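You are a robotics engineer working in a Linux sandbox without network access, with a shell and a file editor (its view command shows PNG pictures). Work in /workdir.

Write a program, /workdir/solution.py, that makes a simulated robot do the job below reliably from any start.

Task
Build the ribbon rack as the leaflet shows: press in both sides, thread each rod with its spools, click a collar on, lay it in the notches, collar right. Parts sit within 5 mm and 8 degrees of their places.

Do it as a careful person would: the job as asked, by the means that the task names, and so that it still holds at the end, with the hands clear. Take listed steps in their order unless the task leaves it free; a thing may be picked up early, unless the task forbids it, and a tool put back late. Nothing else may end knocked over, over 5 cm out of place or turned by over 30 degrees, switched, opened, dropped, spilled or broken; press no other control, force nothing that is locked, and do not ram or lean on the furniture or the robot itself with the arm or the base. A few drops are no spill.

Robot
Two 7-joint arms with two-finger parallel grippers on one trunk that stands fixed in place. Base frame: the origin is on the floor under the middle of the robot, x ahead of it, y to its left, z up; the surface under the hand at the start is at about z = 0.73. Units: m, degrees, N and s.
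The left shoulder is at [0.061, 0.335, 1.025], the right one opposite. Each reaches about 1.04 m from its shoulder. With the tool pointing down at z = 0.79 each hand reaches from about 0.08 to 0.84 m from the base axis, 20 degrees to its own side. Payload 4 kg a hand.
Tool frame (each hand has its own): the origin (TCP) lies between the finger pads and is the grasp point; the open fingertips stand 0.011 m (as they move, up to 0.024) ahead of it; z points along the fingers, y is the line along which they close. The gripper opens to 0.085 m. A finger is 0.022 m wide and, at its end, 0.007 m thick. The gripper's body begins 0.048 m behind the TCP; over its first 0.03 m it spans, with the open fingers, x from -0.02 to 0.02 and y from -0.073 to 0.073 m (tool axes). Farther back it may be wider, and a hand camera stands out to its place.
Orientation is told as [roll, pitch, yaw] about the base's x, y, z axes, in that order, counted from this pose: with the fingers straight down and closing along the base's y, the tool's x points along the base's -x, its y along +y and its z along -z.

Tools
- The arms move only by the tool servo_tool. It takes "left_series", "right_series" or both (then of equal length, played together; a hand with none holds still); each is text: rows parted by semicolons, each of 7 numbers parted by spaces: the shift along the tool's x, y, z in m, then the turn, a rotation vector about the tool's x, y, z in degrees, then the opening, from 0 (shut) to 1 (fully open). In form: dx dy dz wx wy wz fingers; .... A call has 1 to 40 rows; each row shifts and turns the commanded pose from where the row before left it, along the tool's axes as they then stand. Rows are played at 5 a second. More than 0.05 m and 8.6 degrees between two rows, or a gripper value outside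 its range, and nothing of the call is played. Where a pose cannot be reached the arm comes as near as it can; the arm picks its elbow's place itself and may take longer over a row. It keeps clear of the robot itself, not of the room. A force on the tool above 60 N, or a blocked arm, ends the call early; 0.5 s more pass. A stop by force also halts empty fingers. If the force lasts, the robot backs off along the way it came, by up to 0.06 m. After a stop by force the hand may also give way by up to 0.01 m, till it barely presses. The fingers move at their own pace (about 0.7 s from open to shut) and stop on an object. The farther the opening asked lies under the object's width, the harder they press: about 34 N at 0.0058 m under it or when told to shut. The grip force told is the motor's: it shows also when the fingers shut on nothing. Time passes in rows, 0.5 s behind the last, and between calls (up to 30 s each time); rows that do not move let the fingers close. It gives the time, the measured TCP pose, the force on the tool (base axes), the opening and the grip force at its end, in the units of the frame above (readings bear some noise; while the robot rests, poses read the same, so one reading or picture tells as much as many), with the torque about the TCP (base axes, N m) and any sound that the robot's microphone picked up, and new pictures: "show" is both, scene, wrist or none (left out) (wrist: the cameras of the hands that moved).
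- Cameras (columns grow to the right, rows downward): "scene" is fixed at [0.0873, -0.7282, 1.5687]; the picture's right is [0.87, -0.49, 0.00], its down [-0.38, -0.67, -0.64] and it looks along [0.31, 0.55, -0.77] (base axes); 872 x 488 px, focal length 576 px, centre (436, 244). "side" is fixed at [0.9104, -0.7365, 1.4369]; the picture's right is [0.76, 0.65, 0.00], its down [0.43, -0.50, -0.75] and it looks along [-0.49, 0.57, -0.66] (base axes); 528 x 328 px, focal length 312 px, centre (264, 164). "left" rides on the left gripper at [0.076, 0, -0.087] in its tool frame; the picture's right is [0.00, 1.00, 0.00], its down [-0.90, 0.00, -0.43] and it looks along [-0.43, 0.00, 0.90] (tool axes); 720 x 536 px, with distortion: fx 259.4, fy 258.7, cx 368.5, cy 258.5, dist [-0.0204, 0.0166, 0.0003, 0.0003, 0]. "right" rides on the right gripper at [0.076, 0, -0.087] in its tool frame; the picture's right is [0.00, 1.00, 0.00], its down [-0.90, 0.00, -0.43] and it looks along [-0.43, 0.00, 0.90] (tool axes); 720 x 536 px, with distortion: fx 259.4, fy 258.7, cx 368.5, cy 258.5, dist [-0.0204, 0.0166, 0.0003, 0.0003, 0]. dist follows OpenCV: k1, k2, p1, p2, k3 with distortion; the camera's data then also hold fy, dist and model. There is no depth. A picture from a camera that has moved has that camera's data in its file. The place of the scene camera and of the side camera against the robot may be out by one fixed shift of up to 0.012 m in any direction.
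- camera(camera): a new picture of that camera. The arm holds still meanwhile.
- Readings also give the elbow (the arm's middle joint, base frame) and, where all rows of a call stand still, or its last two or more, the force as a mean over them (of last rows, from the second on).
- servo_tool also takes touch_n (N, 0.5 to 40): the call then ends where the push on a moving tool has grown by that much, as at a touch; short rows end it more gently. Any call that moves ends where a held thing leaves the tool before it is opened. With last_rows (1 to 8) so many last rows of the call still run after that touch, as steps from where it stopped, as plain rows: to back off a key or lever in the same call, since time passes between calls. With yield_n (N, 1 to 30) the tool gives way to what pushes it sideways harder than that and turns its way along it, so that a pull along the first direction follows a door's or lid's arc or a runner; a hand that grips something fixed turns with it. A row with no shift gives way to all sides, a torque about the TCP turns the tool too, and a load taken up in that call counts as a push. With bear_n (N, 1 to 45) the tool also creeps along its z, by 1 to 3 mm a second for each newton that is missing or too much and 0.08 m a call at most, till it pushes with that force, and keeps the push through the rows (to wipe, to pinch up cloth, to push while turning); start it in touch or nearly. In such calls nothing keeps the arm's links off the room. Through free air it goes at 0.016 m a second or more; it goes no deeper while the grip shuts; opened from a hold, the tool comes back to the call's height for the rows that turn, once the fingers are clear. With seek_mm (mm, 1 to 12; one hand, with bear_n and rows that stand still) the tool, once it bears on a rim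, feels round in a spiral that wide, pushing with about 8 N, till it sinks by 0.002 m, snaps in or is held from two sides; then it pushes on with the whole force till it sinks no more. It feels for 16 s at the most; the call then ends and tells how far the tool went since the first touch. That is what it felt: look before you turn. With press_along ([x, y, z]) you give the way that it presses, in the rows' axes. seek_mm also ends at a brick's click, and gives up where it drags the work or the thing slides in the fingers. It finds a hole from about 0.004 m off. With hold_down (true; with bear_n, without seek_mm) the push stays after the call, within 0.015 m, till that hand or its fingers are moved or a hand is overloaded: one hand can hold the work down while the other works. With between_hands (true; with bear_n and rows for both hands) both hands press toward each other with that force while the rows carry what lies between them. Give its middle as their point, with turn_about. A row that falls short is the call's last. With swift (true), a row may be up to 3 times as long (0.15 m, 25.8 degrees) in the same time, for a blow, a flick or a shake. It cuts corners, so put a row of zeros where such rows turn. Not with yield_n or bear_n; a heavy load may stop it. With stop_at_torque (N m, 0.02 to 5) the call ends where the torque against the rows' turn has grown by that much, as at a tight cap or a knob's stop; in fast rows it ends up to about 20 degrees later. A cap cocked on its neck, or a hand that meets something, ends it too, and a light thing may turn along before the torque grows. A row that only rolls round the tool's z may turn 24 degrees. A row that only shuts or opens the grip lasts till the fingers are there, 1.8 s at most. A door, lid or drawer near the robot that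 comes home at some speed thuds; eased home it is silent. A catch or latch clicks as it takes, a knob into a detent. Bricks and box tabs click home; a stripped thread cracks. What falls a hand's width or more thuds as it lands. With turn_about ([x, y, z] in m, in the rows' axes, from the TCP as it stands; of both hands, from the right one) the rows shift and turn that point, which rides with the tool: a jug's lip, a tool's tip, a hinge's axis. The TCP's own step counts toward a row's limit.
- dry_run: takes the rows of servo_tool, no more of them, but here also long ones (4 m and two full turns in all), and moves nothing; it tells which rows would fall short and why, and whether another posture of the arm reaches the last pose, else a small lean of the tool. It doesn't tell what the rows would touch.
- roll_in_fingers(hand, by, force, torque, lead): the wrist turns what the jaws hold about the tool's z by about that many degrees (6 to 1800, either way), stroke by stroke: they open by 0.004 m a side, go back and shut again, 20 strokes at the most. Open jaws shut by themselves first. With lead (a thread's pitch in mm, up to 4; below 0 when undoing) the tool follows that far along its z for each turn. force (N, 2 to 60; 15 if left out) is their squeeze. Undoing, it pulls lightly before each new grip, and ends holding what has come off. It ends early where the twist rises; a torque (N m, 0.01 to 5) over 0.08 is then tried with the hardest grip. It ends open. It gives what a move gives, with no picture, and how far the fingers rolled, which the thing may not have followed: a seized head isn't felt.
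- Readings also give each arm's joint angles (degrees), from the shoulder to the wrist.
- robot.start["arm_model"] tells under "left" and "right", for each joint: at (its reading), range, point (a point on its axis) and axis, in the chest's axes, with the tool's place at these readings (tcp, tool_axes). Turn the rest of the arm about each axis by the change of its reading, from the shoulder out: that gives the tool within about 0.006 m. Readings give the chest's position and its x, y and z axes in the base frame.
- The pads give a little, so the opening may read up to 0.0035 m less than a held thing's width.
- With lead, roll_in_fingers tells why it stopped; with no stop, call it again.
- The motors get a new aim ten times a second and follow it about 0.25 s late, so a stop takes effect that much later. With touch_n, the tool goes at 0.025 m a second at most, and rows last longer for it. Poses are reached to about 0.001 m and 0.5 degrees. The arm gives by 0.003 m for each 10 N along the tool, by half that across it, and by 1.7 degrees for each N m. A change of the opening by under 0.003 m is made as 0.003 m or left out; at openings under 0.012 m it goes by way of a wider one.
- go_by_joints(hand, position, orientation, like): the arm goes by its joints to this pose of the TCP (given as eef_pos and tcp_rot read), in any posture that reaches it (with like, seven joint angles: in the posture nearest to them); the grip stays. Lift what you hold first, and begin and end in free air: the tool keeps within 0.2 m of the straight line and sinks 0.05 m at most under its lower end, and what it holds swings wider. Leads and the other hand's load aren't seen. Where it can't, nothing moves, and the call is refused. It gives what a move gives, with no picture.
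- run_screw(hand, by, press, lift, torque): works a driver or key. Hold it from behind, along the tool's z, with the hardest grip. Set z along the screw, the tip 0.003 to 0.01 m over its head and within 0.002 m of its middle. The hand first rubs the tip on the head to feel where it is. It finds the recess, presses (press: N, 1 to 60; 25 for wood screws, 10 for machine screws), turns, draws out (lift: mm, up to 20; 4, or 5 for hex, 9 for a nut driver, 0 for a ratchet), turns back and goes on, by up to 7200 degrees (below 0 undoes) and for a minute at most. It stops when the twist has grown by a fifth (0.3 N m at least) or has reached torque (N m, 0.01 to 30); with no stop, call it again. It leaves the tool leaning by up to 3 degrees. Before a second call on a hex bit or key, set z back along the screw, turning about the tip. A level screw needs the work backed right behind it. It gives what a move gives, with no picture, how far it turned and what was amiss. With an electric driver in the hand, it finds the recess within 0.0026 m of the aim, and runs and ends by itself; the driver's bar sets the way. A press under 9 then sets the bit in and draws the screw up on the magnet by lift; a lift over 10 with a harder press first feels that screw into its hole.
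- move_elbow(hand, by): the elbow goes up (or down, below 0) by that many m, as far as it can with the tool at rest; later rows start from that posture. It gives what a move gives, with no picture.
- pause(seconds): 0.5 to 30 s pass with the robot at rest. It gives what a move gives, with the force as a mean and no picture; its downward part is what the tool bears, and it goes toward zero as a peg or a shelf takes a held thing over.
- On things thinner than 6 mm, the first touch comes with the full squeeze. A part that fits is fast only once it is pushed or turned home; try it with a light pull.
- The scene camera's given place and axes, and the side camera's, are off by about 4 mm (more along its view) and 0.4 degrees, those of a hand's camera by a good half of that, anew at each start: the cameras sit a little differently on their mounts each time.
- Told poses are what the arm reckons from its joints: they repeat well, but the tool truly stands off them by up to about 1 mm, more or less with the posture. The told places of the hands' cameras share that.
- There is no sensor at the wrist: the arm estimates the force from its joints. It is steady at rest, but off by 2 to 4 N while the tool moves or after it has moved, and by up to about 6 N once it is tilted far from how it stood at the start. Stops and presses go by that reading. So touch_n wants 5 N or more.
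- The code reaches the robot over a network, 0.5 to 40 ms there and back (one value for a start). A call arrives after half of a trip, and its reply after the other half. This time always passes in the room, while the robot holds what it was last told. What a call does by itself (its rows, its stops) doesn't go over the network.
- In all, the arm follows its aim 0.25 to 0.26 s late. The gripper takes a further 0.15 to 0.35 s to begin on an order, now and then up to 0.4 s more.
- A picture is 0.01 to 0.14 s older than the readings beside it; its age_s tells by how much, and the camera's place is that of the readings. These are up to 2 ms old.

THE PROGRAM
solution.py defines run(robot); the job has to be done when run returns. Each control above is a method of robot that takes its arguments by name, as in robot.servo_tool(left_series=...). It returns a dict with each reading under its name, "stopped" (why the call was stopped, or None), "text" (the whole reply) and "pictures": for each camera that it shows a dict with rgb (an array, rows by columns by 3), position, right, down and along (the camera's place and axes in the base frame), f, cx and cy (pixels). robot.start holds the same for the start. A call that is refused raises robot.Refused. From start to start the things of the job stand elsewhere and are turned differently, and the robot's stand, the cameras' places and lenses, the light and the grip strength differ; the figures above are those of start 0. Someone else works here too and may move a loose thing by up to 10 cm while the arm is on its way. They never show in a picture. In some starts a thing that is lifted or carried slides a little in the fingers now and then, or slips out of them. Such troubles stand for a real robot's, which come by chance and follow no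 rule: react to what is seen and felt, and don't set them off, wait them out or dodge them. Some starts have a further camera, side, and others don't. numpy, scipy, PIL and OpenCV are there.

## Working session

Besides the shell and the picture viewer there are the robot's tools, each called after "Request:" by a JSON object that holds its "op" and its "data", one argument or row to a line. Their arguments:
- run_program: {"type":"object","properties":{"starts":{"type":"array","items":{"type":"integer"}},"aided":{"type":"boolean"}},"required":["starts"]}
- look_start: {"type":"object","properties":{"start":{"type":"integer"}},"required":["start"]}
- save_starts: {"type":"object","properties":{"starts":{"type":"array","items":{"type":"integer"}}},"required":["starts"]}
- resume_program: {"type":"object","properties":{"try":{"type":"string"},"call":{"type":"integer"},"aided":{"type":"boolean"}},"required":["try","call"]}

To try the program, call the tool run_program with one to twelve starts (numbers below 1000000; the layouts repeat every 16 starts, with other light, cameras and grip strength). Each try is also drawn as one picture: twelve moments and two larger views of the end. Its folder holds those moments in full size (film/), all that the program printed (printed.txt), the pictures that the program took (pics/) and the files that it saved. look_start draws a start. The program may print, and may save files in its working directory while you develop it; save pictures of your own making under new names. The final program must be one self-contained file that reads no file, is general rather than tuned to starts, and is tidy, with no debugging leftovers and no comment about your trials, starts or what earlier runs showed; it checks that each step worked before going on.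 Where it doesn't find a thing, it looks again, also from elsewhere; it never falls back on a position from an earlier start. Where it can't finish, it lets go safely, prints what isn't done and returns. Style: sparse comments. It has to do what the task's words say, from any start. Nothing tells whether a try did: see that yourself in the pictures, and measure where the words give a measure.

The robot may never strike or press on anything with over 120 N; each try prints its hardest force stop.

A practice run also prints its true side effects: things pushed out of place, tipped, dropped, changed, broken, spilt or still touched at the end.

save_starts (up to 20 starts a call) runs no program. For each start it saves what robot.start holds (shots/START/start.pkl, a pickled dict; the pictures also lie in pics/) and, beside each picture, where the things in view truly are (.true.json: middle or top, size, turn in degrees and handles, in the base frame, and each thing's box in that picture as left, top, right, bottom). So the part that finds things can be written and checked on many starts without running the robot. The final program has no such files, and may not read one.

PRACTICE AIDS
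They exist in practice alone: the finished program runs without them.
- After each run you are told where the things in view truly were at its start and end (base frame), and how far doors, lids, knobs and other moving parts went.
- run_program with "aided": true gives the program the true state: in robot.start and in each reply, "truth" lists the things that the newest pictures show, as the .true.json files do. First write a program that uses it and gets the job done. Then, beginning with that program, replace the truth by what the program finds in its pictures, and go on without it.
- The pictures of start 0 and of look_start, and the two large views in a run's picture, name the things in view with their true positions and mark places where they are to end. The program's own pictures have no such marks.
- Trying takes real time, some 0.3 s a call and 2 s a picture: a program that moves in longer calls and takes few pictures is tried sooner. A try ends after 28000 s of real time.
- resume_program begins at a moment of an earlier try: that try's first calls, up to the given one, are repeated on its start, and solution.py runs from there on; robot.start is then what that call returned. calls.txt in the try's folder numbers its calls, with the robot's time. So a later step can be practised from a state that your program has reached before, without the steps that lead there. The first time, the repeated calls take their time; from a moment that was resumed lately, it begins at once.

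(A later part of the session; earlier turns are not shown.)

```bash
cd /workdir; cat src/60_job.py
```

```text
# ---------------------------------------------------------------- looking, taking and placing

CLEAR_HEIGHT = 1.03

# Where the cameras go and what they look at, in mm from the foot of the base.
LEAFLET_VIEW = (-20, -90, 330), (160, -110, 30)
VIEWS = {"right": [((70, -260, 330), (-10, -300, 0)), ((-150, -230, 330), (-20, -220, 0)),
                   ((-190, 60, 300), (0, 130, 20)), ((30, -20, 320), (0, 160, 20))],
         "left": [((-170, 220, 310), (0, 200, 20)), ((-40, 390, 320), (0, 330, 0)), ((10, 340, 310), (0, 120, 20)),
                  ((130, 170, 350), (20, 160, 20))]}
ROUND_VIEWS = [(-120, 0, 270), (-40, 90, 280), (0, 0, 290), (80, 0, 300), (-40, -90, 280)]


class Hands:
    def __init__(self, robot):
        self.robot, self.scene = robot, Scene()
        self.arms = {name: Arm(robot, name) for name in ("left", "right")}
        self.active = self.aimed = self.handled = None
        self.random = np.random.default_rng(0)

    @property
    def holder(self):
        return next((arm for arm in self.arms.values() if arm.held), None)

    def obstacles(self, *but):
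        if not self.scene.kit:
            return [box((200, 1200), (-1000, 1000), (700, 900))]
        return self.scene.surroundings(*but)

    def check(self, arm, stopped=None):
        """Raises if the load is gone or the move was stopped."""
        if arm.held and arm.gap < arm.width - 6 * MM:
            part, arm.held = arm.held, None
            part.pose = arm.pose @ arm.hold
            part.lose()
            raise Trouble(f"the {part} slipped out of the fingers")
        if arm.held:
            arm.held.pose = arm.pose @ arm.hold
        if stopped:
            raise Trouble(f"the {arm.name} arm was stopped")

    def park(self, arm):
        aside = np.copysign(0.3, arm.shoulder[1])
        self.go(arm, Pose(arm.shoulder + [0.4, aside, -0.02], leaning(180, 5)), arm.opening)

    def travel(self, arm, goal, opening=None):
        for other in self.arms.values():
            if other is not arm and self.active is not arm:
                self.park(other)
        self.active = arm
        self.go(arm, goal, opening or arm.opening)

    def go(self, arm, goal, opening):
        if arm.is_contorted or not self.follow_route(arm, goal, opening):
            self.unwind(arm, goal)
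            self.follow_route(arm, goal, opening)
        if norm(arm.pose.p - goal.p) > 0.01:
            raise OutOfReach(f"the {arm.name} arm fell short")

    def follow_route(self, arm, goal, opening):
        """Goes by the first route that the arm can keep to. Returns whether there is one."""
        beads, obstacles = arm.beads() if arm.held else arm.beads(opening), self.obstacles(arm.held)
        for bulge in (0, 0.6, 1.1):
            path = route(arm, goal, bulge, beads, obstacles)
            if opening != arm.opening and path[0].p[2] > arm.pose.p[2] + 5 * MM:
                self.check(arm, arm.move(path[0]))
            arm.opening = opening
            if arm.reaches(path):
                self.check(arm, arm.move(*path, speed=0.1 if arm.held else 0.2))
                return True
        return False

    def unwind(self, arm, goal):
        """Rises clear of the kit and swings into the plain posture, over the goal if it can."""
        raised = lambda pose: arm.drawn_in(pose.shifted(max(CLEAR_HEIGHT - pose.p[2], 0) * UP))
        self.check(arm, arm.move(arm.pose.shifted(0.03 * UP), raised(arm.pose), speed=0.1))
        ahead = Pose([*arm.shoulder[:2] + 0.45 * unit(arm.pose.p - arm.shoulder)[:2], CLEAR_HEIGHT], leaning(180, 0))
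        for pose in (raised(goal), arm.pose, ahead, ahead @ spun(UP, 90), ahead @ spun(UP, -90)):
            if arm.pose.p[2] > CLEAR_HEIGHT - 0.08 and arm.strain([pose])[0] < 1 and not arm.swing_to(pose):
                break
        self.check(arm)

    def shoot(self, arm):
        shot = Shot(self.robot.camera(camera=arm.name)["pictures"][arm.name], arm)
        arm.bias += arm.pose.twist_to(shot.tool)
        return shot

    def view(self, arm, eye, target, stray=0.0):
        eye = eye + stray * self.random.uniform(-1, 1, 3) * [1, 1, 0.4]
        with contextlib.suppress(OutOfReach):
            self.travel(arm, viewpoint(arm, eye, target, self.obstacles()), FULL_GAP)
        return self.shoot(arm)

    def tour(self, stray):
        arms = sorted(self.arms.values(), key=lambda arm: arm is not self.active)
        return [self.view(arm, *self.scene.kit @ mm(*view), stray) for arm in arms for view in VIEWS[arm.name]]

    def look_round(self, place, stray):
        """Pictures of a place on the mat from above and from four sides."""
        place = self.scene.kit.local(place) * [1, 1, 0] + stray * self.random.uniform(-1, 1, 3) * [1, 1, 0]
        arm = self.arms["left" if (self.scene.kit @ place)[1] > 0 else "right"]
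        return [self.view(arm, *self.scene.kit @ (place + mm(eye, (0, 0, 20))), stray / 3) for eye in ROUND_VIEWS]

    def confirm(self, arm, part, slide):
        """Measures the part from where the hand is. Raises if it is in view but not there."""
        support = self.scene.fit(part, [self.shoot(arm)], slide)
        if support is not None and support < part.sure:
            raise Trouble(f"the {part} is not where it should be")

    def plan(self, part, goals):
        plans = [plan_grasp(self.scene, arm, part, goals) for arm in self.arms.values()]
        return cheapest(plan._replace(cost=plan.cost + 0.15 * (plan.arm is not self.active)) for plan in plans)

    def plan_from(self, part, pose, goals):
        true_pose, part.pose = part.pose, pose
        plan = self.plan(part, goals)
        part.pose = true_pose
        return plan

    def plan_carry(self, part, goals):
        """A plan to the goals or, if they are awkward to reach from here, to a spot from which they are not."""
        plan = self.plan(part, goals)._replace(direct=True)
        if plan.cost > (4.2 if not isinstance(part, Rod) else 6 if part.fastened else 2.8):
            spots = free_spots(self.scene, part, 30 if isinstance(part, Side) else 6)
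            spots = [(cost + self.plan_from(part, pose, goals).cost / 2, pose) for cost, pose in spots]
            plan = cheapest([plan, self.plan(part, spots)])
        in_the_way = self.scene.is_on_base(part) and not isinstance(part, Rod)
        return plan._replace(cost=plan.cost + 1.5 * self.scene.is_pinned(part) - 5 * in_the_way)

    def take(self, plan):
        """Picks the part up and lifts it clear. Returns the arm that holds it."""
        arm, part, tool, width, opening = plan.arm, plan.part, plan.tool, plan.width, plan.opening
        if not arm:
            raise Trouble("there is no room to take the next part")
        self.aimed, grasp = tool, part.pose.local(tool.p)
        self.travel(arm, tool.shifted(0.06 * way_in(tool)), max(opening, 0.05))
        self.confirm(arm, part, 6 * MM)
        tool = Pose([*(part.pose @ grasp)[:2], tool.p[2]], tool.R)
        arm.opening = opening
        self.check(arm, arm.move(*(tool.shifted(back * way_in(tool)) for back in (0.06, 0.03)), speed=0.05))
        if arm.move(tool, speed=0.025, touch_n=9) and norm(arm.pose.p - tool.p) < 3 * MM:
            arm.shift(2.5 * MM * UP)
        if norm(arm.pose.p - tool.p) < 5 * MM:
            arm.set_fingers(width - 8 * MM if isinstance(part, Spool) else 0)
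        if not width - 4 * MM < arm.gap < width + 2.5 * MM:
            arm.set_fingers(opening)
            arm.shift(0.06 * way_in(tool))
            raise Trouble(f"the {part} was missed")
        arm.held, arm.width, self.handled = part, width, part
        arm.hold = arm.pose.inv @ part.pose
        if isinstance(part, Ring) and arm.hold.axis[2] > 0:
            arm.hold = arm.hold @ spun(AHEAD, 180)
        arm.hold = centred(part, arm.hold, grasp)
        self.check(arm, arm.move(*way_out(arm, self.scene.obstacles(part), 0.05), speed=0.06))
        return arm

    def push_free(self, parts):
        """Pushes one of these parts to where it can be taken, if there is such a place."""
        options = [(*plan_push(self.scene, arm, part, slide), arm, part, slide)
                   for part in parts for slide in slides(self.scene, part) for arm in self.arms.values()]
        for cost, tool, arm, part, slide in sorted(options, key=lambda option: option[0] - 10 * norm(option[-1])):
            there = part.pose.shifted(slide)
            if cost < np.inf and self.plan_from(part, there, [(0, there)]).arm:
                self.aimed = tool
                self.travel(arm, tool.shifted(0.05 * UP), MM)
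                if not arm.move(tool, speed=0.025, touch_n=8):
                    arm.shift(slide, speed=0.025, touch_n=12)
                    part.pose = part.pose.shifted(arm.pose.p - tool.p)
                arm.move(arm.pose.shifted(-0.05 * slide), arm.pose.shifted(0.05 * UP - 0.05 * slide), speed=0.05)
                raise Trouble(f"the {part} had to be pushed free")

    def fetch(self, parts, goals):
        """Returns the arm that holds one of these parts, taking the handiest if none does.
        `goals` gives for a part the places, as (cost, pose), that it is to be brought to."""
        if self.holder and self.holder.held not in parts:
            self.put_away(self.holder)
            raise Trouble("the hand was not free")
        if self.holder:
            return self.holder
        plan = cheapest(self.plan_carry(part, goals(part)) for part in parts)
        if not plan.arm:
            self.push_free(parts)
            near = [ring for ring in self.scene.rings
                    if any(0 < norm(ring.centre - part.centre) < 0.1 for part in parts)]
            plan = cheapest(self.plan(ring, free_spots(self.scene, ring, 6)) for ring in near)
        if not plan.direct:
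            self.put(self.take(plan), [(0, plan.goal)])
            plan = cheapest(self.plan(part, goals(part)) for part in ([plan.part] if plan.part in parts else parts))
        return self.take(plan)

    def measure(self, arm, target):
        """Finds afresh how the load sits in the fingers, and where its target stands."""
        shot, part, fits, usual = self.shoot(arm), arm.held, [], 0
        slips = {Rod: mm(0, -11, 11, -22, 22, -33, 33), Side: mm(0, -6, -12, -19)}.get(type(part), [0])
        for pitch, slip, slide in [(0, 0, 3), *itertools.product((0, -15, 15, -35, 35), slips, [16])]:
            part.pose = shot.tool @ PADS @ spun(LEFT, pitch) @ PADS.inv @ arm.hold.advanced(slip)
            guess = Guess(part, (4, 0.5, 4), (0.3, 4, 0.3), shot.tool.R, (shot.tool @ PADS).p)
            [support], [count] = adjust([guess], [shot], self.scene.parts, slide * MM, (5, 3, 2, 1.5))
            usual = usual or max(count, 1)
            doubt = 0.004 * slide + 0.001 * abs(pitch) + abs(slip) + 0.05 * self.scene.miscoloured(part, [shot])
            fits.append((support * min(count / usual, 1) ** 0.5 - doubt, part.pose))
        support, part.pose = max(fits, key=lambda fit: fit[0])
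        if support > 0.3:
            arm.hold = shot.tool.inv @ part.pose
        self.check(arm)
        if support <= 0.3:
            raise Trouble(f"the {part} cannot be made out in the fingers")
        support = self.scene.fit(target, [shot], 3 * MM) if target else None
        if support is not None and support < 0.35 and not isinstance(target, Block):
            raise Trouble(f"the {target} is not where it should be")

    def aim(self, arm, goal):
        """The nearest tool pose that has the load at the goal."""
        now = arm.pose @ arm.hold
        return Pose(goal.p, goal.R if isinstance(arm.held, Side) else swing(now.axis, goal.axis) @ now.R) @ arm.hold.inv

    def bring(self, arm, goals, hover, target=None):
        """Brings the load to `hover` from one of its goals and lines it up. Returns the tool pose for letting go."""
        part = arm.held
        for _ in range(4):
            _, tool, chosen = plan_release(self.scene, arm, part, arm.pose, arm.hold, arm.width, goals(part))
            if not tool:
                raise Trouble(f"there is no way to put the {part} in its place")
            self.aimed, over = tool, tool.shifted(hover(tool))
            if norm(arm.pose.twist_to(over) * [1, 1, 1, 0.1, 0.1, 0.1]) > 0.03:
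                self.travel(arm, over)
            else:
                self.check(arm, arm.move(over, speed=0.1))
            self.measure(arm, target)
            better = self.aim(arm, goals(part)[chosen][1])
            if norm(tool.twist_to(better) * [1, 1, 1, 0.1, 0.1, 0.1]) < 5 * MM:
                return better
        raise Trouble(f"the {part} could not be lined up")

    def lower(self, arm, tool, entry, slack):
        """Sinks the load to the tool pose, slowly where it enters, and feels round if it lands over `slack` too high.
        A landing well below another one counts as entered, since the load may have slid in the fingers."""
        across, depth = unit(tool.R[:, 1] * [1, 1, 0]), min(entry, 18 * MM)
        cells = sorted(itertools.product(range(-4, 5), range(-2, 3)), key=lambda cell: norm(vec(0.55, 1) * cell))
        cells = cells[:11 if isinstance(arm.held, Rod) else 23]
        misses, landings = list(1.4 * MM * np.array(cells) @ [np.cross(across, UP), across]), []
        start = entry + 5 * MM
        for miss in misses:
            over = lambda height: tool.shifted(miss + height * UP)
            height = arm.pose.p[2] - tool.p[2]
            self.check(arm, arm.move(over(height), over(min(height, start)), speed=0.06))
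            if not arm.move(over(max(min(height, start) - 11 * MM, 0)), speed=0.012, touch_n=6):
                arm.shift((tool.p[2] - arm.pose.p[2]) * UP, speed=0.025, touch_n=8)
            self.check(arm)
            landings.append(arm.pose.p[2] - tool.p[2])
            if landings[-1] < slack or entry < 0.03 and landings[-1] < max(landings) - 0.7 * depth:
                return
            if entry < 0.03 and min(landings) < landings[-1] - 0.7 * depth:
                misses.insert(len(landings), misses[np.argmin(landings)])
            start = max(start, landings[-1] + 5 * MM)
            self.check(arm, arm.shift((depth + 3 * MM) * UP))
        raise Trouble(f"the {arm.held} does not go in")

    def press(self, arm, travel):
        """Pushes straight down till something snaps home or bears the full push, then takes the push off."""
        rest, floor = arm.force, arm.pose.p[2] - travel
        arm.heard, home = "", False
        for _ in range(45):
            push = arm.force - rest
            home = "snap" in arm.heard or push[2] > 51
            if home or arm.pose.p[2] < floor:
                break
            if arm.shift(-2.5 * MM * UP):
                break
        for _ in range(6):
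            push = arm.force - rest
            if push[2] < 4:
                break
            arm.shift(0.45 * MM * push[2] * UP)
        return home or "snap" in arm.heard

    def choke_up(self, arm, by):
        """Rests the load on what is under it and takes it that much lower down."""
        arm.shift(-0.025 * UP, speed=0.012, touch_n=6)
        resting = arm.pose @ arm.hold
        arm.set_fingers(arm.width + PLAY)
        arm.shift(-by * UP, speed=0.025, touch_n=8)
        arm.set_fingers(0)
        arm.hold = arm.pose.inv @ resting
        self.check(arm, arm.shift(0.015 * UP))

    def let_go(self, arm, pose, rise=0.05):
        part, arm.held = arm.held, None
        arm.set_fingers(slack_gap(part, arm.width))
        part.lose()
        part.pose = pose
        self.check(arm, arm.shift(rise * way_in(arm.pose)))

    def put(self, arm, spots):
        """Sets the load down at one of the spots."""
        part = arm.held
        self.lower(arm, self.bring(arm, lambda _: spots, lambda tool: 0.018 * UP), 0, 0.02)
        self.let_go(arm, min((spot for _, spot in spots), key=lambda spot: norm(spot.p - part.pose.p)))
        self.confirm(arm, part, 4 * MM)

    def insert(self, arm, holder):
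        """Stands the load in a block or between rails."""
        part, depth, surveyed = arm.held, holder.DEPTH * MM, holder.pose
        try:
            tool = self.bring(arm, lambda _: [(0, holder.seat)], lambda tool: (depth + 0.018) * UP, holder)
        finally:
            holder.pose = surveyed
        self.lower(arm, tool, depth, 0.6 * depth)
        self.let_go(arm, holder.seat)
        self.confirm(arm, part, 4 * MM)

    def put_away(self, arm):
        """Frees the hand: stands its load in a holder, or else lays it on the mat."""
        part = arm.held
        for holder in sorted(self.scene.free_holders(part), key=lambda holder: norm(holder.pose.p - arm.pose.p))[:1]:
            with contextlib.suppress(Trouble):
                self.insert(arm, holder)
        if arm.held:
            with contextlib.suppress(Trouble):
                spots = itertools.product(mm(0, 6, 15, 30), free_spots(self.scene, part, 4))
                self.put(arm, [(cost + 150 * lift, spot.shifted(lift * UP)) for lift, (cost, spot) in spots])
        if arm.held:
            with contextlib.suppress(Trouble):
                spot = free_spots(self.scene, part, 1)[0][1]
                self.travel(arm, arm.pose.shifted(spot @ part.CENTRE - part.centre + 0.1 * UP))
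            arm.shift((self.scene.kit.p[2] + 0.02 - arm.pose.p[2]) * UP, speed=0.025, touch_n=6)
            self.let_go(arm, None)


# ---------------------------------------------------------------- the job

class Builder(Hands):
    def __init__(self, robot):
        super().__init__(robot)
        self.doubtful, self.checked, self.setbacks = False, False, 0

    @property
    def stray(self):
        """How far to move off the usual viewpoints."""
        return 0.025 * min(self.setbacks, 3)

    def survey(self):
        self.scene = scene = Scene()
        right, arms = self.arms["right"], list(self.arms.values())
        first = self.view(right, vec(0.55, -0.08, 1.16), vec(0.58, -0.08, 0.75), self.stray)
        calibrate_on_pads(right, [first])
        scene.anchor([first])
        leaflet = self.view(right, *scene.kit @ mm(*LEAFLET_VIEW), self.stray)
        shots = [first, leaflet] + self.tour(self.stray)
        for arm in arms:
            calibrate_on_pads(arm, [shot for shot in shots if shot.arm is arm])
        scene.calibrate(shots, arms, 15 * MM)
        scene.lay_out()
        scene.read_leaflet(leaflet)
        scene.search(shots)
        scene.calibrate(shots, arms)

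    def look_again(self):
        scene, shots = self.scene, self.tour(self.stray)
        scene.review(shots)
        scene.search(shots)
        for part in scene.missing[:3]:
            if not part.pose:
                shots = self.look_round(scene.kit.p if part.last_seen is None else part.last_seen, self.stray)
                for shot in shots:
                    scene.register(shot)
                scene.search(shots)
        if scene.missing:
            raise Trouble("not found: " + ", ".join(map(str, scene.missing)))

    def stand(self, parts):
        """Stands one of these rods or sides in a holder."""
        free = self.scene.free_holders
        goals = lambda part: [(norm(holder.pose.p - part.centre), holder.seat) for holder in free(part)]
        arm = self.fetch(parts, goals)
        chosen = plan_release(self.scene, arm, arm.held, arm.pose, arm.hold, arm.width, goals(arm.held))[2]
        if chosen is None:
            raise Trouble(f"there is no way to stand the {arm.held} up")
        self.insert(arm, free(arm.held)[chosen])

    def press_side(self, place):
        base = self.scene.base
        goals = lambda _: [(0, base.seat(place))]
        arm = self.fetch(self.scene.sides, goals)
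        hover = lambda _: 0.024 * UP - 0.35 * Base.SEATS[place].p * LEFT
        tool = self.bring(arm, goals, hover, base)
        slid = arm.hold.inv.p[2] - 76 * MM
        if slid > 15 * MM:
            self.choke_up(arm, slid)
            tool = self.bring(arm, goals, hover, base)
        self.lower(arm, tool, 10 * MM, 5 * MM)
        if not self.press(arm, 0.034):
            raise Trouble("the side does not snap in")
        self.scene.sides.remove(arm.held)
        base.filled.append(place)
        self.let_go(arm, None)
        self.confirm(arm, base, 3 * MM)

    def thread(self, rod):
        scene, index = self.scene, len(rod.rings)
        rod.pose = scene.block_of(rod).seat
        rings = [ring for ring in scene.rings if ring.colour == scene.rows[rod.row][index]]
        is_spool = isinstance(rings[0], Spool)
        lifts = mm(4, 12, 22, 35) if is_spool else mm(3, 12)
        goals = lambda ring: [(40 * lift, rod.ring_pose(index, ring).advanced(lift)) for lift in lifts]
        arm = self.fetch(rings, goals)
        ring = arm.held
        entry = lambda tool: rod.tip[2] + ring.HEIGHT / 2 * MM - (tool @ arm.hold).p[2]
        aside = lambda tool: -(ring.RADIUS + 30) * MM * unit(tool.R[:, 0] * [1, 1, 0])
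        tool = self.bring(arm, goals, lambda tool: (entry(tool) + 0.012) * UP + aside(tool), rod)
        self.lower(arm, tool, entry(tool), 8 * MM if is_spool else entry(tool) - 5 * MM)
        scene.rings.remove(ring)
        rod.rings.append(ring)
        self.let_go(arm, None, rod.tip[2] + 0.035 - arm.pose.p[2])
        self.confirm(arm, rod, 3 * MM)

    def click_collar(self, rod):
        """Presses the collar home with a fingertip on each side of the rod."""
        gap, options = 15 * MM, []
        top = rod.pose @ mm(0, 0, rod.level(len(rod.rings)))
        for arm, tilt in itertools.product(self.arms.values(), (0, 10, 20, 30)):
            lowest = Pose(vec(5 * MM * (tilt > 0), 0, -fingertip(gap)))
            tools = [Pose(top, leaning(azimuth, tilt)) @ lowest for azimuth in range(0, 360, 10)]
            costs = rate(self.scene, arm, tools, [gap], self.scene.obstacles(rod), 0.04)
            costs += tilt / 50 + 0.5 * (arm is not self.active) + arm.effort(arm.pose, tools)
            options.append((costs.min(), arm, tools[costs.argmin()]))
        cost, arm, tool = min(options, key=lambda option: option[0])
        if cost == np.inf:
            raise Trouble("the collar is out of reach")
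        self.aimed = tool
        self.travel(arm, tool.shifted(0.035 * UP), gap)
        arm.move(tool.shifted(6 * MM * UP), speed=0.025, touch_n=8)
        pressed = self.press(arm, arm.pose.p[2] - tool.p[2] + 5 * MM)
        rod.fastened = pressed and arm.pose.p[2] - tool.p[2] < 5 * MM
        self.check(arm, arm.shift(0.04 * UP))
        if not rod.fastened:
            raise Trouble("the collar does not click on")

    def lay(self, rod):
        """Lowers the rod into its notches; where the fingers lack room, it sinks the last bit by itself."""
        base = self.scene.base
        goals = lambda _: [(60 * lift, base.notches(rod.row).shifted(lift * UP)) for lift in mm(0, 4, 8, 12)]
        arm = self.fetch([rod], goals)
        entry = lambda tool: base.notches(rod.row).p[2] + 18 * MM - (tool @ arm.hold).p[2]
        tool = self.bring(arm, goals, lambda tool: (entry(tool) + 0.017) * UP, base)
        self.lower(arm, tool, entry(tool), 0.6 * entry(tool))
        self.let_go(arm, base.notches(rod.row))
        self.confirm(arm, rod, 4 * MM)

    def inspect(self):
        """Looks the finished rack over."""
        scene, rack = self.scene, self.scene.base.pose
        shots = [self.view(self.active, rack @ mm(*eye), rack @ mm(0, 0, 50), self.stray)
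                 for eye in ((-130, -90, 270), (-130, 90, 270), (20, 0, 310))]
        scene.review(shots)
        if scene.missing or not all(scene.is_laid(rod) and scene.shows_colours(rod, shots) for rod in scene.rods):
            raise Trouble("the rack does not look as it should")
        self.checked = True

    def left_to_do(self):
        scene = self.scene
        tasks = [f"press in the {place} side" for place in Base.SEATS if place not in scene.base.filled]
        for row, name in enumerate(("back", "middle", "front")):
            rod = next((rod for rod in scene.rods if rod.row == row), Rod())
            tasks += [f"thread the {name} rod"] * (len(rod.rings) < 4) + ["click its collar on"] * (not rod.fastened)
            tasks += [f"lay the {name} rod in its notches"] * (not scene.is_laid(rod))
        return tasks or ["look the rack over"]

    def backlog(self):
        scene = self.scene
        standing = sum(bool(scene.block_of(rod)) for rod in scene.rods)
        return len(self.left_to_do()) + len(scene.rings) - standing / 4 if scene.rows else np.inf

    def listen(self):
        """A pop tells that the collar of the rod last in hand has come loose."""
        for arm in self.arms.values():
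            if "pop" in arm.heard and isinstance(self.handled, Rod):
                self.handled.fastened = False
            arm.heard = ""

    def step(self):
        """Does the next thing that the state of the kit asks for."""
        scene, load = self.scene, self.holder and self.holder.held
        self.listen()
        if not scene.rows:
            return self.survey()
        if not load and (self.doubtful or scene.missing):
            self.doubtful = False
            return self.look_again()
        loose = [rod for rod in scene.rods if not rod.fastened and not scene.block_of(rod)]
        loose += [side for side in scene.sides if not side.upright or side is load and self.holder.width > 20 * MM]
        if loose:
            return self.put_away(self.holder) if load else self.stand(loose)
        for place in Base.SEATS:
            if place not in scene.base.filled:
                return self.press_side(place)
        for row in range(3):
            rod = min(scene.rods, key=lambda rod: (rod.row != row, rod.row is not None, rod.pose.p[0]))
            rod.row = row
            if len(rod.rings) < len(scene.rows[row]):
                return self.thread(rod)
            if not rod.fastened:
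                return self.click_collar(rod)
            if not scene.is_laid(rod) or load is rod:
                return self.lay(rod)
        return self.inspect()

    def work(self):
        """Returns why the job was given up, or None once it is done."""
        least, failed_holding = np.inf, False
        for _ in range(150):
            try:
                if failed_holding and self.setbacks > 1:
                    self.put_away(self.holder)
                self.step()
                failed_holding = False
            except Exception as trouble:
                self.doubtful, failed_holding = True, bool(self.holder)
                self.setbacks += 1
                if self.aimed:
                    self.active.shunned.append(self.aimed)
                    self.aimed = None
                if self.setbacks > 9:
                    return str(trouble)
            if self.checked:
                return None
            if self.backlog() < least:
                least, self.setbacks = self.backlog(), 0
        return "there is no headway"

    def withdraw(self):
        for arm in self.arms.values():
            with contextlib.suppress(Trouble, self.robot.Refused):
                if arm.held:
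                    self.put_away(arm)
            with contextlib.suppress(Trouble, self.robot.Refused):
                self.park(arm)


def run(robot):
    builder = Builder(robot)
    reason = builder.work()
    builder.withdraw()
    if not builder.checked:
        print(f"Given up ({reason}). Still to do: {', '.join(builder.left_to_do())}.")
```

```bash
cd /workdir; cat src/10_arm.py; cat src/50_plan.py
```

```text
# ---------------------------------------------------------------- one arm

def turns(angles):
    """Turns about z, y and z in a row, for an array of such triples."""
    return Rotation.from_euler("ZYZ", angles, degrees=True).as_matrix()


def resample(path, step, degrees):
    """Poses along the path, at most so far apart, easing in and out."""
    twists = [a.twist_to(b) for a, b in zip(path, path[1:])]
    ends = np.cumsum([0] + [max(norm(t[:3]) / step, np.degrees(norm(t[3:])) / degrees, 1e-6) for t in twists])
    pace = np.ones(int(np.ceil(ends[-1] + 0.99)) if ends[-1] > 0.5 else 1)
    pace[[0, -1]] = 0.5
    poses = []
    for s in np.cumsum(pace) / pace.sum() * ends[-1]:
        i = min(np.searchsorted(ends, s) - 1, len(twists) - 1)
        poses.append(path[i].nudged(twists[i] * (s - ends[i]) / (ends[i + 1] - ends[i])))
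    return poses


def camera_pose(picture):
    axes = np.transpose([picture[key] for key in ("right", "down", "along")])
    return Pose(picture["position"], Rotation.from_matrix(axes).as_matrix())


class Arm:
    MOUNT_SPREAD = 3, 0.5

    def __init__(self, robot, name):
        self.robot, self.name, self.reading = robot, name, robot.start
        self.opening = min(self.gap, FULL_GAP)
        self.bias = np.zeros(6)
        self.lens = Pose(CAMERA_ON_TOOL, self.pose.R.T @ camera_pose(robot.start["pictures"][name]).R)
        self.mount = HERE
        self.held = self.hold = self.width = None
        self.heard, self.shunned = "", []
        model = robot.start["arm_model"][name]
        chest = Pose(robot.start["chest position"], np.transpose(robot.start["chest axes"]))
        points, axes = chest @ model["point"], np.array(model["axis"]) @ chest.R.T
        self.shoulder = points[1]
        links = np.diff([points[1], points[3], points[5], chest @ model["tcp"]], axis=0)
        self.lengths = norm(links)
        self.signs = np.sign([axes[0] @ UP, 1, 1, 1, axes[4] @ links[1], 1, axes[6] @ links[2]])

    def read(self, what):
        return np.array(self.reading[f"{self.name}_{what}"], float)

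    @property
    def pose(self):
        axes = Rotation.from_euler("xyz", self.read("tcp_rot"), degrees=True).as_matrix()
        return Pose(self.read("eef_pos"), axes @ TOOL_DOWN).nudged(self.bias)

    @property
    def gap(self):
        return float(self.read("finger_gap"))

    @property
    def force(self):
        return self.read("contact_force")

    @property
    def joints(self):
        return self.read("joint angles") * self.signs

    @property
    def is_contorted(self):
        """Whether the shoulder is bent the wrong way round, which leaves it little room to turn."""
        return self.joints[1] < -12

    def wrists(self, tools):
        """Where the wrist is at these poses, seen from the shoulder."""
        return np.array([tool.p - self.lengths[2] * tool.axis for tool in tools]) - self.shoulder

    def postures(self, tools):
        """Joint angles that reach these poses with the elbow up."""
        R, wrist = np.array([tool.R for tool in tools]), self.wrists(tools)
        upper, fore, _ = self.lengths
        elbow = np.arccos(np.clip((norm(wrist) ** 2 - upper ** 2 - fore ** 2) / (2 * upper * fore), -1, 1))
        lift = np.arctan2(norm(wrist[:, :2]), wrist[:, 2])
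        lift -= np.arctan2(fore * np.sin(elbow), upper + fore * np.cos(elbow))
        heading, lift, elbow = np.degrees([np.arctan2(wrist[:, 1], wrist[:, 0]), lift, elbow])
        M = turns(np.c_[heading, lift + elbow, 0 * lift]).transpose(0, 2, 1) @ R
        twist, roll = np.arctan2(M[:, 1, 2], M[:, 0, 2]), np.arctan2(-M[:, 2, 1], M[:, 2, 0])
        bend = np.arccos(np.clip(M[:, 2, 2], -1, 1))
        return np.c_[heading, lift, 0 * lift, elbow, np.degrees([twist, bend, roll]).T]

    def strain(self, tools):
        """0 for poses that come easily, above 1 for those out of reach or too near the other arm."""
        _, lift, _, elbow, twist, bend, roll = self.postures(tools).T
        apart = norm(self.wrists(tools)[:, :2] + self.shoulder[:2] * [0, 2])
        across = -np.sign(self.shoulder[1]) * np.array([tool.p[1] for tool in tools])
        return np.max([(30 - lift) / 22, (45 - elbow) / 27, (elbow - 120) / 22, (np.abs(twist) - 100) / 60,
                       (bend - 90) / 22, (25 - bend) / 30, (np.abs(roll) - 125) / 40, (0.34 - apart) / 0.12,
                       (across - 0.25) / 0.22, 0 * lift], axis=0)

    def effort(self, start, tools):
        """The cost of turning the wrist from the start to each of these poses."""
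        return 0.001 * np.abs(self.postures(tools) - self.postures([start]))[:, 4:].sum(1)

    def drawn_in(self, tool):
        """The pose, drawn toward the shoulder as far as it takes to keep the elbow bent."""
        wrist = self.wrists([tool])[0]
        limit = np.sqrt(max((0.99 * self.lengths[:2].sum()) ** 2 - wrist[2] ** 2, 0))
        return tool.shifted(min(limit - norm(wrist[:2]), 0) * unit(wrist * [1, 1, 0]))

    def sweep(self, goal, count):
        """The tool's poses if all joints turned evenly from here to the goal."""
        joints = self.joints
        for i in (1, 5):
            if joints[i] < 0:
                joints[i - 1:i + 2] = (joints[i - 1:i + 2] * [1, -1, 1] + [360, 180, 360]) % 360 - 180
        q = np.linspace(joints, self.postures([goal])[0], count)
        upper = turns(q[:, :3])
        fore = upper @ turns(q[:, 2:5] * [0, 1, 0])
        hand = fore @ turns(q[:, 4:] + [0, 0, 180])
        poses = list(map(Pose, self.shoulder + np.stack([upper, fore, hand], -1)[:, :, 2] @ self.lengths, hand))
        errors = np.linspace(poses[0].twist_to(self.pose), poses[-1].twist_to(goal), count)
        return [pose.nudged(error) for pose, error in zip(poses, errors)]

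    def rows(self, start, poses):
        rows = [[*a.local(b.p), *np.degrees(turn_of(a.R.T @ b.R)), self.opening / FULL_GAP]
                for a, b in zip([start] + poses, poses)]
        return {f"{self.name}_series": ";".join(" ".join(f"{value:.5f}" for value in row) for row in rows)}

    def note(self, reading):
        self.reading = reading
        self.heard += "".join(text for text in reading["text"].splitlines() if text.startswith("heard"))
        return reading["stopped"]

    def play(self, poses, **options):
        """Returns why the rows were stopped, if they were."""
        start = self.pose
        for i in range(0, len(poses), 40):
            stopped = self.note(self.robot.servo_tool(**self.rows(start, poses[i:i + 40]), **options))
            if stopped:
                return stopped
            start = poses[i:i + 40][-1]

    def reaches(self, path):
        poses = resample([self.pose] + path, 0.08, 20)
        reply = self.robot.dry_run(**self.rows(self.pose, poses[::-1][::1 + len(poses) // 40][::-1]))
        return "would fall short" not in reply["text"]

    def move(self, *path, speed=0.2, **options):
        poses = resample([self.pose, *path], speed / 5, 6.5 if self.held else 8)
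        return self.play(poses + poses[-1:] * 2, **options)

    def shift(self, by, speed=0.1, **options):
        return self.move(self.pose.shifted(by), speed=speed, **options)

    def swing_to(self, target):
        orientation = Rotation.from_matrix(target.R @ TOOL_DOWN).as_euler("xyz", degrees=True)
        like = self.postures([target])[0] * self.signs
        try:
            return self.note(self.robot.go_by_joints(hand=self.name, position=target.p.tolist(),
                                                     orientation=orientation.tolist(), like=like.tolist()))
        except self.robot.Refused as refusal:
            return str(refusal)

    def set_fingers(self, opening):
        self.opening = float(np.clip(opening, 0, FULL_GAP))
        self.play([self.pose] * 3)

    def beads(self, *gaps):
        """The hand as it is, and at these other gaps, with its load."""
        beads = [hand_beads(gap) for gap in {round(gap / MM) for gap in (self.gap, *gaps)}]
        return np.vstack(beads + [solid.at(self.hold).beads() for solid in (self.held.shape if self.held else [])])


# ---------------------------------------------------------------- choosing grasps and ways

Grip = collections.namedtuple("Grip", "cost tool width depths")
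Plan = collections.namedtuple("Plan", "cost arm part tool width opening goal direct", defaults=[False])
NO_PLAN = Plan(np.inf, None, None, None, 0, 0, None)
PLAY = 4 * MM
PADS = Pose(mm(0, 0, 12))


def cheapest(plans):
    return min([NO_PLAN, *plans], key=lambda plan: plan.cost)


def slack_gap(part, width):
    """The opening at which the fingers let go."""
    return width + (5 * MM if isinstance(part, Rod) and part.fastened else 2 * PLAY)


def face_grips():
    return [Grip(tilt / 30 + reverse, Pose(mm(22, 0, 70), leaning(180, tilt, not reverse)), 10 * MM, mm(6))
            for tilt in (0, 8, 16, 24) for reverse in (False, True)]


def edge_grips():
    """For a fallen side: across its high step, to stand it up; from top to bottom or by a tab, just to move it."""
    holds = [(abs(tilt - 45) / 50, Side.HIGH_STEP, z, tilt, 0, 61)
             for tilt, z in ((45, 87), (45, 90), (30, 86), (30, 89), (60, 90), (60, 93), (72, 94))]
    holds += [(0.3, -18, 45.5, 90, 90, 71), (1, -89, 37.5, 90, 90, 55), (3, 49.75, -3.5, 90, 0, 49.5)]
    depths = mm(*range(12, 24))
    return [Grip(cost, Pose(mm(x, 0, z), leaning(face, tilt, on_top) @ about(UP, roll)), width * MM, depths)
            for cost, x, z, tilt, roll, width in holds for face in (90, 270) for on_top in (False, True)]


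def grips(part):
    """Ways to hold the part: the tool in its frame, and how far its axis may lie ahead of the TCP."""
    def grip(cost, height, tilt, camera_on_top, width, *depths):
        return Grip(cost, Pose(mm(0, 0, height), leaning(180, tilt, camera_on_top)), width * MM, mm(*depths))

    if isinstance(part, Side):
        return face_grips() if part.upright else edge_grips()
    if isinstance(part, Spool):
        return [grip(abs(tilt - 38) / 40, 7, tilt, True, 50, *range(4, 15)) for tilt in (38, 30, 46, 58, 70)]
    if isinstance(part, Collar):
        return [grip(abs(tilt - 15) / 40, 6, tilt, True, 30, *range(6, 19)) for tilt in (15, 5, 25, 35, 50, 65)]
    if part.fastened:
        usual = [grip(abs(tilt - 60) / 30 + on_top / 2 + (depth - 12) / 10, 70, tilt, on_top, 50, depth, 16)
                 for tilt in (60, 70, 80, 88) for on_top in (False, True) for depth in (12, 16)]
        holds = [(3, height, tilt, 50) for height in (40, 54, 70, 86, 100) for tilt in (55, 72, 90, 108, 125)]
        holds += [(5, 126, tilt, 30) for tilt in (35, 43, 50, 70)]
        holds += [(5, 14, tilt, 34) for tilt in (110, 130, 140, 150)]
        return usual + [grip(cost, height, tilt, on_top, width, 16, 18, 20) for cost, height, tilt, width in holds
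                        for on_top in (False, True) if angle(part.pose.axis, UP) > 10]
    shaft = itertools.product((42, 52, 64, 76, 88, 102, 116, 132), (40, 55, 70, 82, 100))
    flange = itertools.product([22], (55, 70, 85, 100, 115))
    return [grip(abs(height - 70) / 100 + abs(tilt - 55) / 100 + on_top * 0.3, height, tilt, on_top,
                 2 * Rod.radius_at(height), 8, 12, 15, 17, 19, 20, 21, 21.7)
            for height, tilt in [*shaft, *flange, (4, 96), (6, 110), (8, 125)] for on_top in (False, True)]


def rolled(part, pose):
    """The poses that look the same as this one for the part."""
    if isinstance(part, Side):
        return [pose]
    level = np.degrees(np.arctan2(pose.R[2, 1], pose.R[2, 0])) if abs(pose.axis[2]) < 0.98 else 0
    return [pose @ spun(UP, level + roll) for roll in range(0, 360, 6 if isinstance(part, Rod) else 10)]


def centred(part, hold, grasp):
    """The part's pose in the tool frame once the fingers have squared it and drawn the grasp point to their middle."""
    if isinstance(part, Side):
        across = np.abs(hold.R[1]).argmax()
        pivot = hold.local(PADS.p)
        pivot[across] = grasp[across]
        pivot, spin = hold @ pivot, swing(hold.R[:, across], LEFT * np.sign(hold.R[1, across]))
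    else:
        pivot, spin = hold @ (hold.local(PADS.p) * UP), swing(hold.axis, hold.axis * [1, 0, 1])
    return Pose(pivot * [1, 0, 1] + spin @ (hold.p - pivot), spin @ hold.R)


def way_in(tool):
    """The most upward direction along which the open fingers pass what lies between them."""
    return unit(UP - tool.R[2, 1] * tool.R[:, 1])


def rate(scene, arm, tools, gaps, obstacles, rise):
    """The cost of working at each tool pose, coming from above; endless where it cannot be done."""
    strain = np.maximum(arm.strain(tools), arm.strain([tool.shifted(rise * UP) for tool in tools]) - 0.15)
    slopes = np.array([tool.R[2] for tool in tools])
    costs = np.where((strain < 0.9) & (slopes[:, 2] < -0.02), strain ** 2 + 0.6 * np.abs(slopes[:, 1]), np.inf)
    able = np.flatnonzero(np.isfinite(costs))
    if len(able):
        beads = np.vstack([hand_beads(round(gap / MM)) for gap in gaps])
        poses = [tools[i].shifted(rise * by) for i in able for by in (0 * UP, 0.3 * UP, UP, 0.6 * way_in(tools[i]))]
        room = clearance(poses, beads, obstacles, 14 * MM).reshape(-1, 4).min(1)
        over_table = clearance(poses[::4], beads, [TABLE.at(scene.kit)]) > 0.5 * MM
        costs[able] += np.where(over_table & (room > 0.5 * MM), 2.5 * (1 - room / (14 * MM)) ** 3, np.inf)
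    for failed in arm.shunned:
        costs += [0.7 * (norm(tool.twist_to(failed) * [1, 1, 1, 0.1, 0.1, 0.1]) < 0.05) for tool in tools]
    return costs


def plan_release(scene, arm, part, start, hold, width, goals):
    """The best (cost, tool pose, goal's index) to let go of the part at one of the goals, given as (cost, pose)."""
    best, obstacles = (np.inf, None, None), scene.obstacles(part)
    for index, (cost, goal) in enumerate(goals):
        if cost < best[0]:
            tools = [pose @ hold.inv for pose in rolled(part, goal)]
            costs = cost + rate(scene, arm, tools, [slack_gap(part, width)], obstacles, 0.05) + arm.effort(start, tools)
            if costs.min() < best[0]:
                best = costs.min(), tools[costs.argmin()], index
    return best


def deepest(tools, grip, floor, part):
    """The tool poses drawn back as far as the hand needs to clear the floor and the rest of the part."""
    beads = hand_beads(round(grip.width / MM))
    poses = [tool.advanced(-depth) for tool in tools for depth in grip.depths]
    fits = clearance(poses, beads[beads[:, 2] > 12 * MM], floor, 3 * MM).reshape(len(tools), -1) > 1.5 * MM
    fits &= clearance(poses[:len(grip.depths)], hand_beads(round((grip.width + 2 * PLAY) / MM)), part.solids) > 2 * MM
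    return [tool.advanced(-grip.depths[fit.argmax()]) for tool, fit in zip(tools, fits) if fit.any()]


def plan_grasp(scene, arm, part, goals):
    """The best grasp from which the part can be brought to a goal."""
    ways = [part.pose]
    if isinstance(part, Ring):
        ways = [way for way in (part.pose, part.pose @ spun(AHEAD, 180)) if way.axis[2] > -0.5]
    best, obstacles = NO_PLAN, scene.obstacles(part)
    floor = [TABLE.at(scene.kit)] + (scene.base.solids[:1] if isinstance(part, Ring) else obstacles)
    for grip, way in itertools.product(sorted(grips(part), key=lambda grip: grip.cost), ways):
        tools = [pose @ grip.tool for pose in rolled(part, way)] if grip.cost < best.cost else []
        steepest = 0.6 if grip.cost < 3 else 0.72
        tools = [tool for tool in tools if abs(tool.R[2, 1]) < steepest and tool.axis[2] < -0.02]
        tools = tools and deepest(tools, grip, floor, part)
        for cost, opening in ((grip.cost, grip.width + 4 * PLAY), (grip.cost + 0.4, grip.width + 2 * PLAY)):
            if not tools:
                break
            opening = min(opening, FULL_GAP)
            shallow = np.maximum(norm(np.array([tool.p for tool in tools]) - way @ grip.tool.p) - 16 * MM, 0)
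            costs = cost + 80 * shallow + rate(scene, arm, tools, [opening, grip.width], obstacles, 0.06)
            if costs.min() < best.cost:
                tool = tools[costs.argmin()]
                further, _, chosen = plan_release(scene, arm, part, tool, tool.inv @ way, grip.width, goals)
                if costs.min() + further < best.cost:
                    best = Plan(costs.min() + further, arm, part, tool, grip.width, opening, goals[chosen][1])
    return best


def slides(scene, part):
    """The shifts that the part has room for along its floor; a rod only lengthwise, since it would roll."""
    ways = circle(1, 0, 8)[0] @ scene.kit.R.T
    if isinstance(part, Rod):
        ways = np.outer([1, -1], unit(part.pose.axis * [1, 1, 0]))
    obstacles = scene.obstacles(part) + [solid.at(scene.kit) for solid in BRINKS]
    for way in ways:
        shifts = np.outer(np.arange(0, 0.125, 0.005), way)
        room = clearance([part.pose.shifted(shift) for shift in shifts], part.beads, obstacles)
        free = shifts[np.minimum.accumulate(room) > min(room[0], 0) - 1.5 * MM]
        yield from free[3:][::-5]


def plan_push(scene, arm, part, slide):
    """The best (cost, tool pose) from which the shut fingers can push the part along."""
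    tips = hand_beads(0)[hand_beads(0)[:, 2] > 8 * MM]
    top = np.max((part.pose @ part.beads[:, :3])[:, 2] + part.beads[:, 3])
    tools = []
    for azimuth, tilt, roll in itertools.product(range(0, 360, 30), (0, 15, 30), (0, 90, 180, 270)):
        tool = Pose([*part.centre[:2], top - 6 * MM], leaning(azimuth, tilt) @ about(UP, roll))
        tool = tool.advanced(-fingertip(0) - 4 * MM * tilt / 30)
        nearing = [tool.shifted(-back * unit(slide)) for back in np.arange(0.13, 0, -2 * MM)]
        tools.append(nearing[np.argmax(clearance(nearing, tips, part.solids, 2 * MM) < 2 * MM) - 1])
    costs = sum(rate(scene, arm, [tool.shifted(share * slide) for tool in tools], [0], scene.obstacles(part), 0.05)
                for share in (0, 0.5, 1))
    return costs.min(), tools[costs.argmin()]


def free_spots(scene, part, count):
    """Goals with much room round them: on the mat or, for a side, on the base."""
    rest, yaws = part.rests[0]
    floors = [(scene.kit, np.arange(-140, 130, 15), np.arange(-430, 390, 15))]
    if isinstance(part, Side):
        floors.append((scene.base.pose, np.arange(-15, 31, 15), np.arange(-45, 46, 15)))
    poses, room = [], []
    for floor, xs, ys in floors:
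        obstacles = scene.obstacles(part) + [solid.at(scene.kit) for solid in BRINKS]
        obstacles = [solid for solid in obstacles if floor is scene.kit or solid.distance(floor @ mm(0, 0, -5)) > 0]
        here = [floor @ Pose(mm(x, y, 0), about(UP, yaw)) @ rest for x in xs for y in ys for yaw in yaws]
        poses, room = poses + here, np.r_[room, clearance(here, part.beads, obstacles, 0.05)]
    centres, axes = np.array([pose @ part.CENTRE for pose in poses]), np.array([pose.axis for pose in poses])
    costs = 10 * (0.05 - room) + 2 * np.maximum(1 - room / 0.012, 0) + 100 * (room < 2 * MM)
    ranks, spots = costs + 0.2 * norm(centres - scene.kit.p), []
    for _ in range(count):
        best = ranks.argmin()
        spots.append((costs[best], poses[best]))
        ranks += 3 * np.maximum(1 - norm(centres - centres[best]) / 0.06, 0) * (angle(axes, axes[best]) < 80)
    return spots


def way_out(arm, obstacles, rise):
    """The lift, straight or a little aslant, that leaves most room for the hand and its load."""
    slants = np.vstack([np.zeros(3), circle(8 * MM, 0, 8)[0]])
    poses = [arm.pose.shifted(slant * min(1, lift / 0.016) + lift * UP)
             for slant in slants for lift in mm(8, 16, 25, 35, 50)]
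    room = clearance(poses, arm.beads(), obstacles, 3 * MM).reshape(len(slants), -1)
    socketed = clearance([arm.pose], arm.beads(), obstacles)[0] < -4 * MM
    slant = slants[0 if socketed else np.argmax(room.min(1) + room.mean(1) - 0.15 * norm(slants))]
    return [arm.pose.shifted(slant + lift * UP) for lift in (0.016, rise)]


def route(arm, goal, bulge, beads, obstacles):
    """The way to the goal, as low as the things in between allow: straight, or bulging as the joints would go.
    Midway the tool comes upright if that spares the arm."""
    start, margin = arm.pose, 18 * MM
    turning = np.abs(arm.postures([goal])[0] - arm.joints)[4:].max()
    count = 3 + int(max(norm(goal.p - start.p) / 0.025, turning / 8))
    path = [Pose(p + bulge * (pose.p - p) * [1, 1, 0], pose.R)
            for p, pose in zip(np.linspace(start.p, goal.p, count), arm.sweep(goal, count))]
    arch = np.sin(np.linspace(0, np.pi, count))
    righting = [np.r_[0, 0, 0, share * turn_of(swing(pose.axis, -UP))] for pose, share in zip(path, arch)]
    paths = [[pose.nudged(upright * twist) for pose, twist in zip(path, righting)] for upright in (0, 0.5, 1)]
    path = min(paths, key=lambda path: max(arm.strain(path).max(), 0.9))
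    lifts = np.arange(0, 0.32, 0.015)
    lifted = [arm.drawn_in(pose.shifted(lift * UP)) for pose in path for lift in lifts]
    blocked = clearance(lifted, beads, obstacles, margin).reshape(count, -1) < margin
    heights = np.array([pose.p[2] for pose in path]) + (blocked * (lifts + 0.015)).max(1)
    heights = ndimage.maximum_filter1d(heights, 3) if blocked.any() else heights
    heights = np.minimum(np.maximum.accumulate(heights), np.maximum.accumulate(heights[::-1])[::-1])
    return [arm.drawn_in(pose.shifted((height - pose.p[2]) * UP)) for pose, height in zip(path, heights)] + [goal]


def viewpoint(arm, eye, target, obstacles):
    """A tool pose that brings the camera to the eye, or near it, looking at the target."""
    options = []
    for pull, aim, roll in itertools.product((0, 0.04, 0.08, 0.14), (-0.18, 0, -0.36), range(0, 360, 15)):
        at = eye + pull * unit((arm.shoulder - eye) * [1, 1, 0])
        R = swing(-UP, target - at) @ about(UP, roll) @ TOOL_DOWN @ swing(vec(aim, 0, 1), UP)
        cost = 8 * pull + abs(aim + 0.18) + 0.1 * norm(turn_of(R @ arm.pose.R.T)) + 0.1 * norm(turn_of(R @ TOOL_DOWN))
        options.append((cost, Pose(at - R @ CAMERA_ON_TOOL, R)))
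    costs, tools = zip(*options)
    strain = arm.strain(tools)
    tight = clearance(tools, hand_beads(85), obstacles) < 0.025
    return tools[np.argmin(costs + strain ** 2 + 10 * (strain > 0.85) + 100 * tight)]
```

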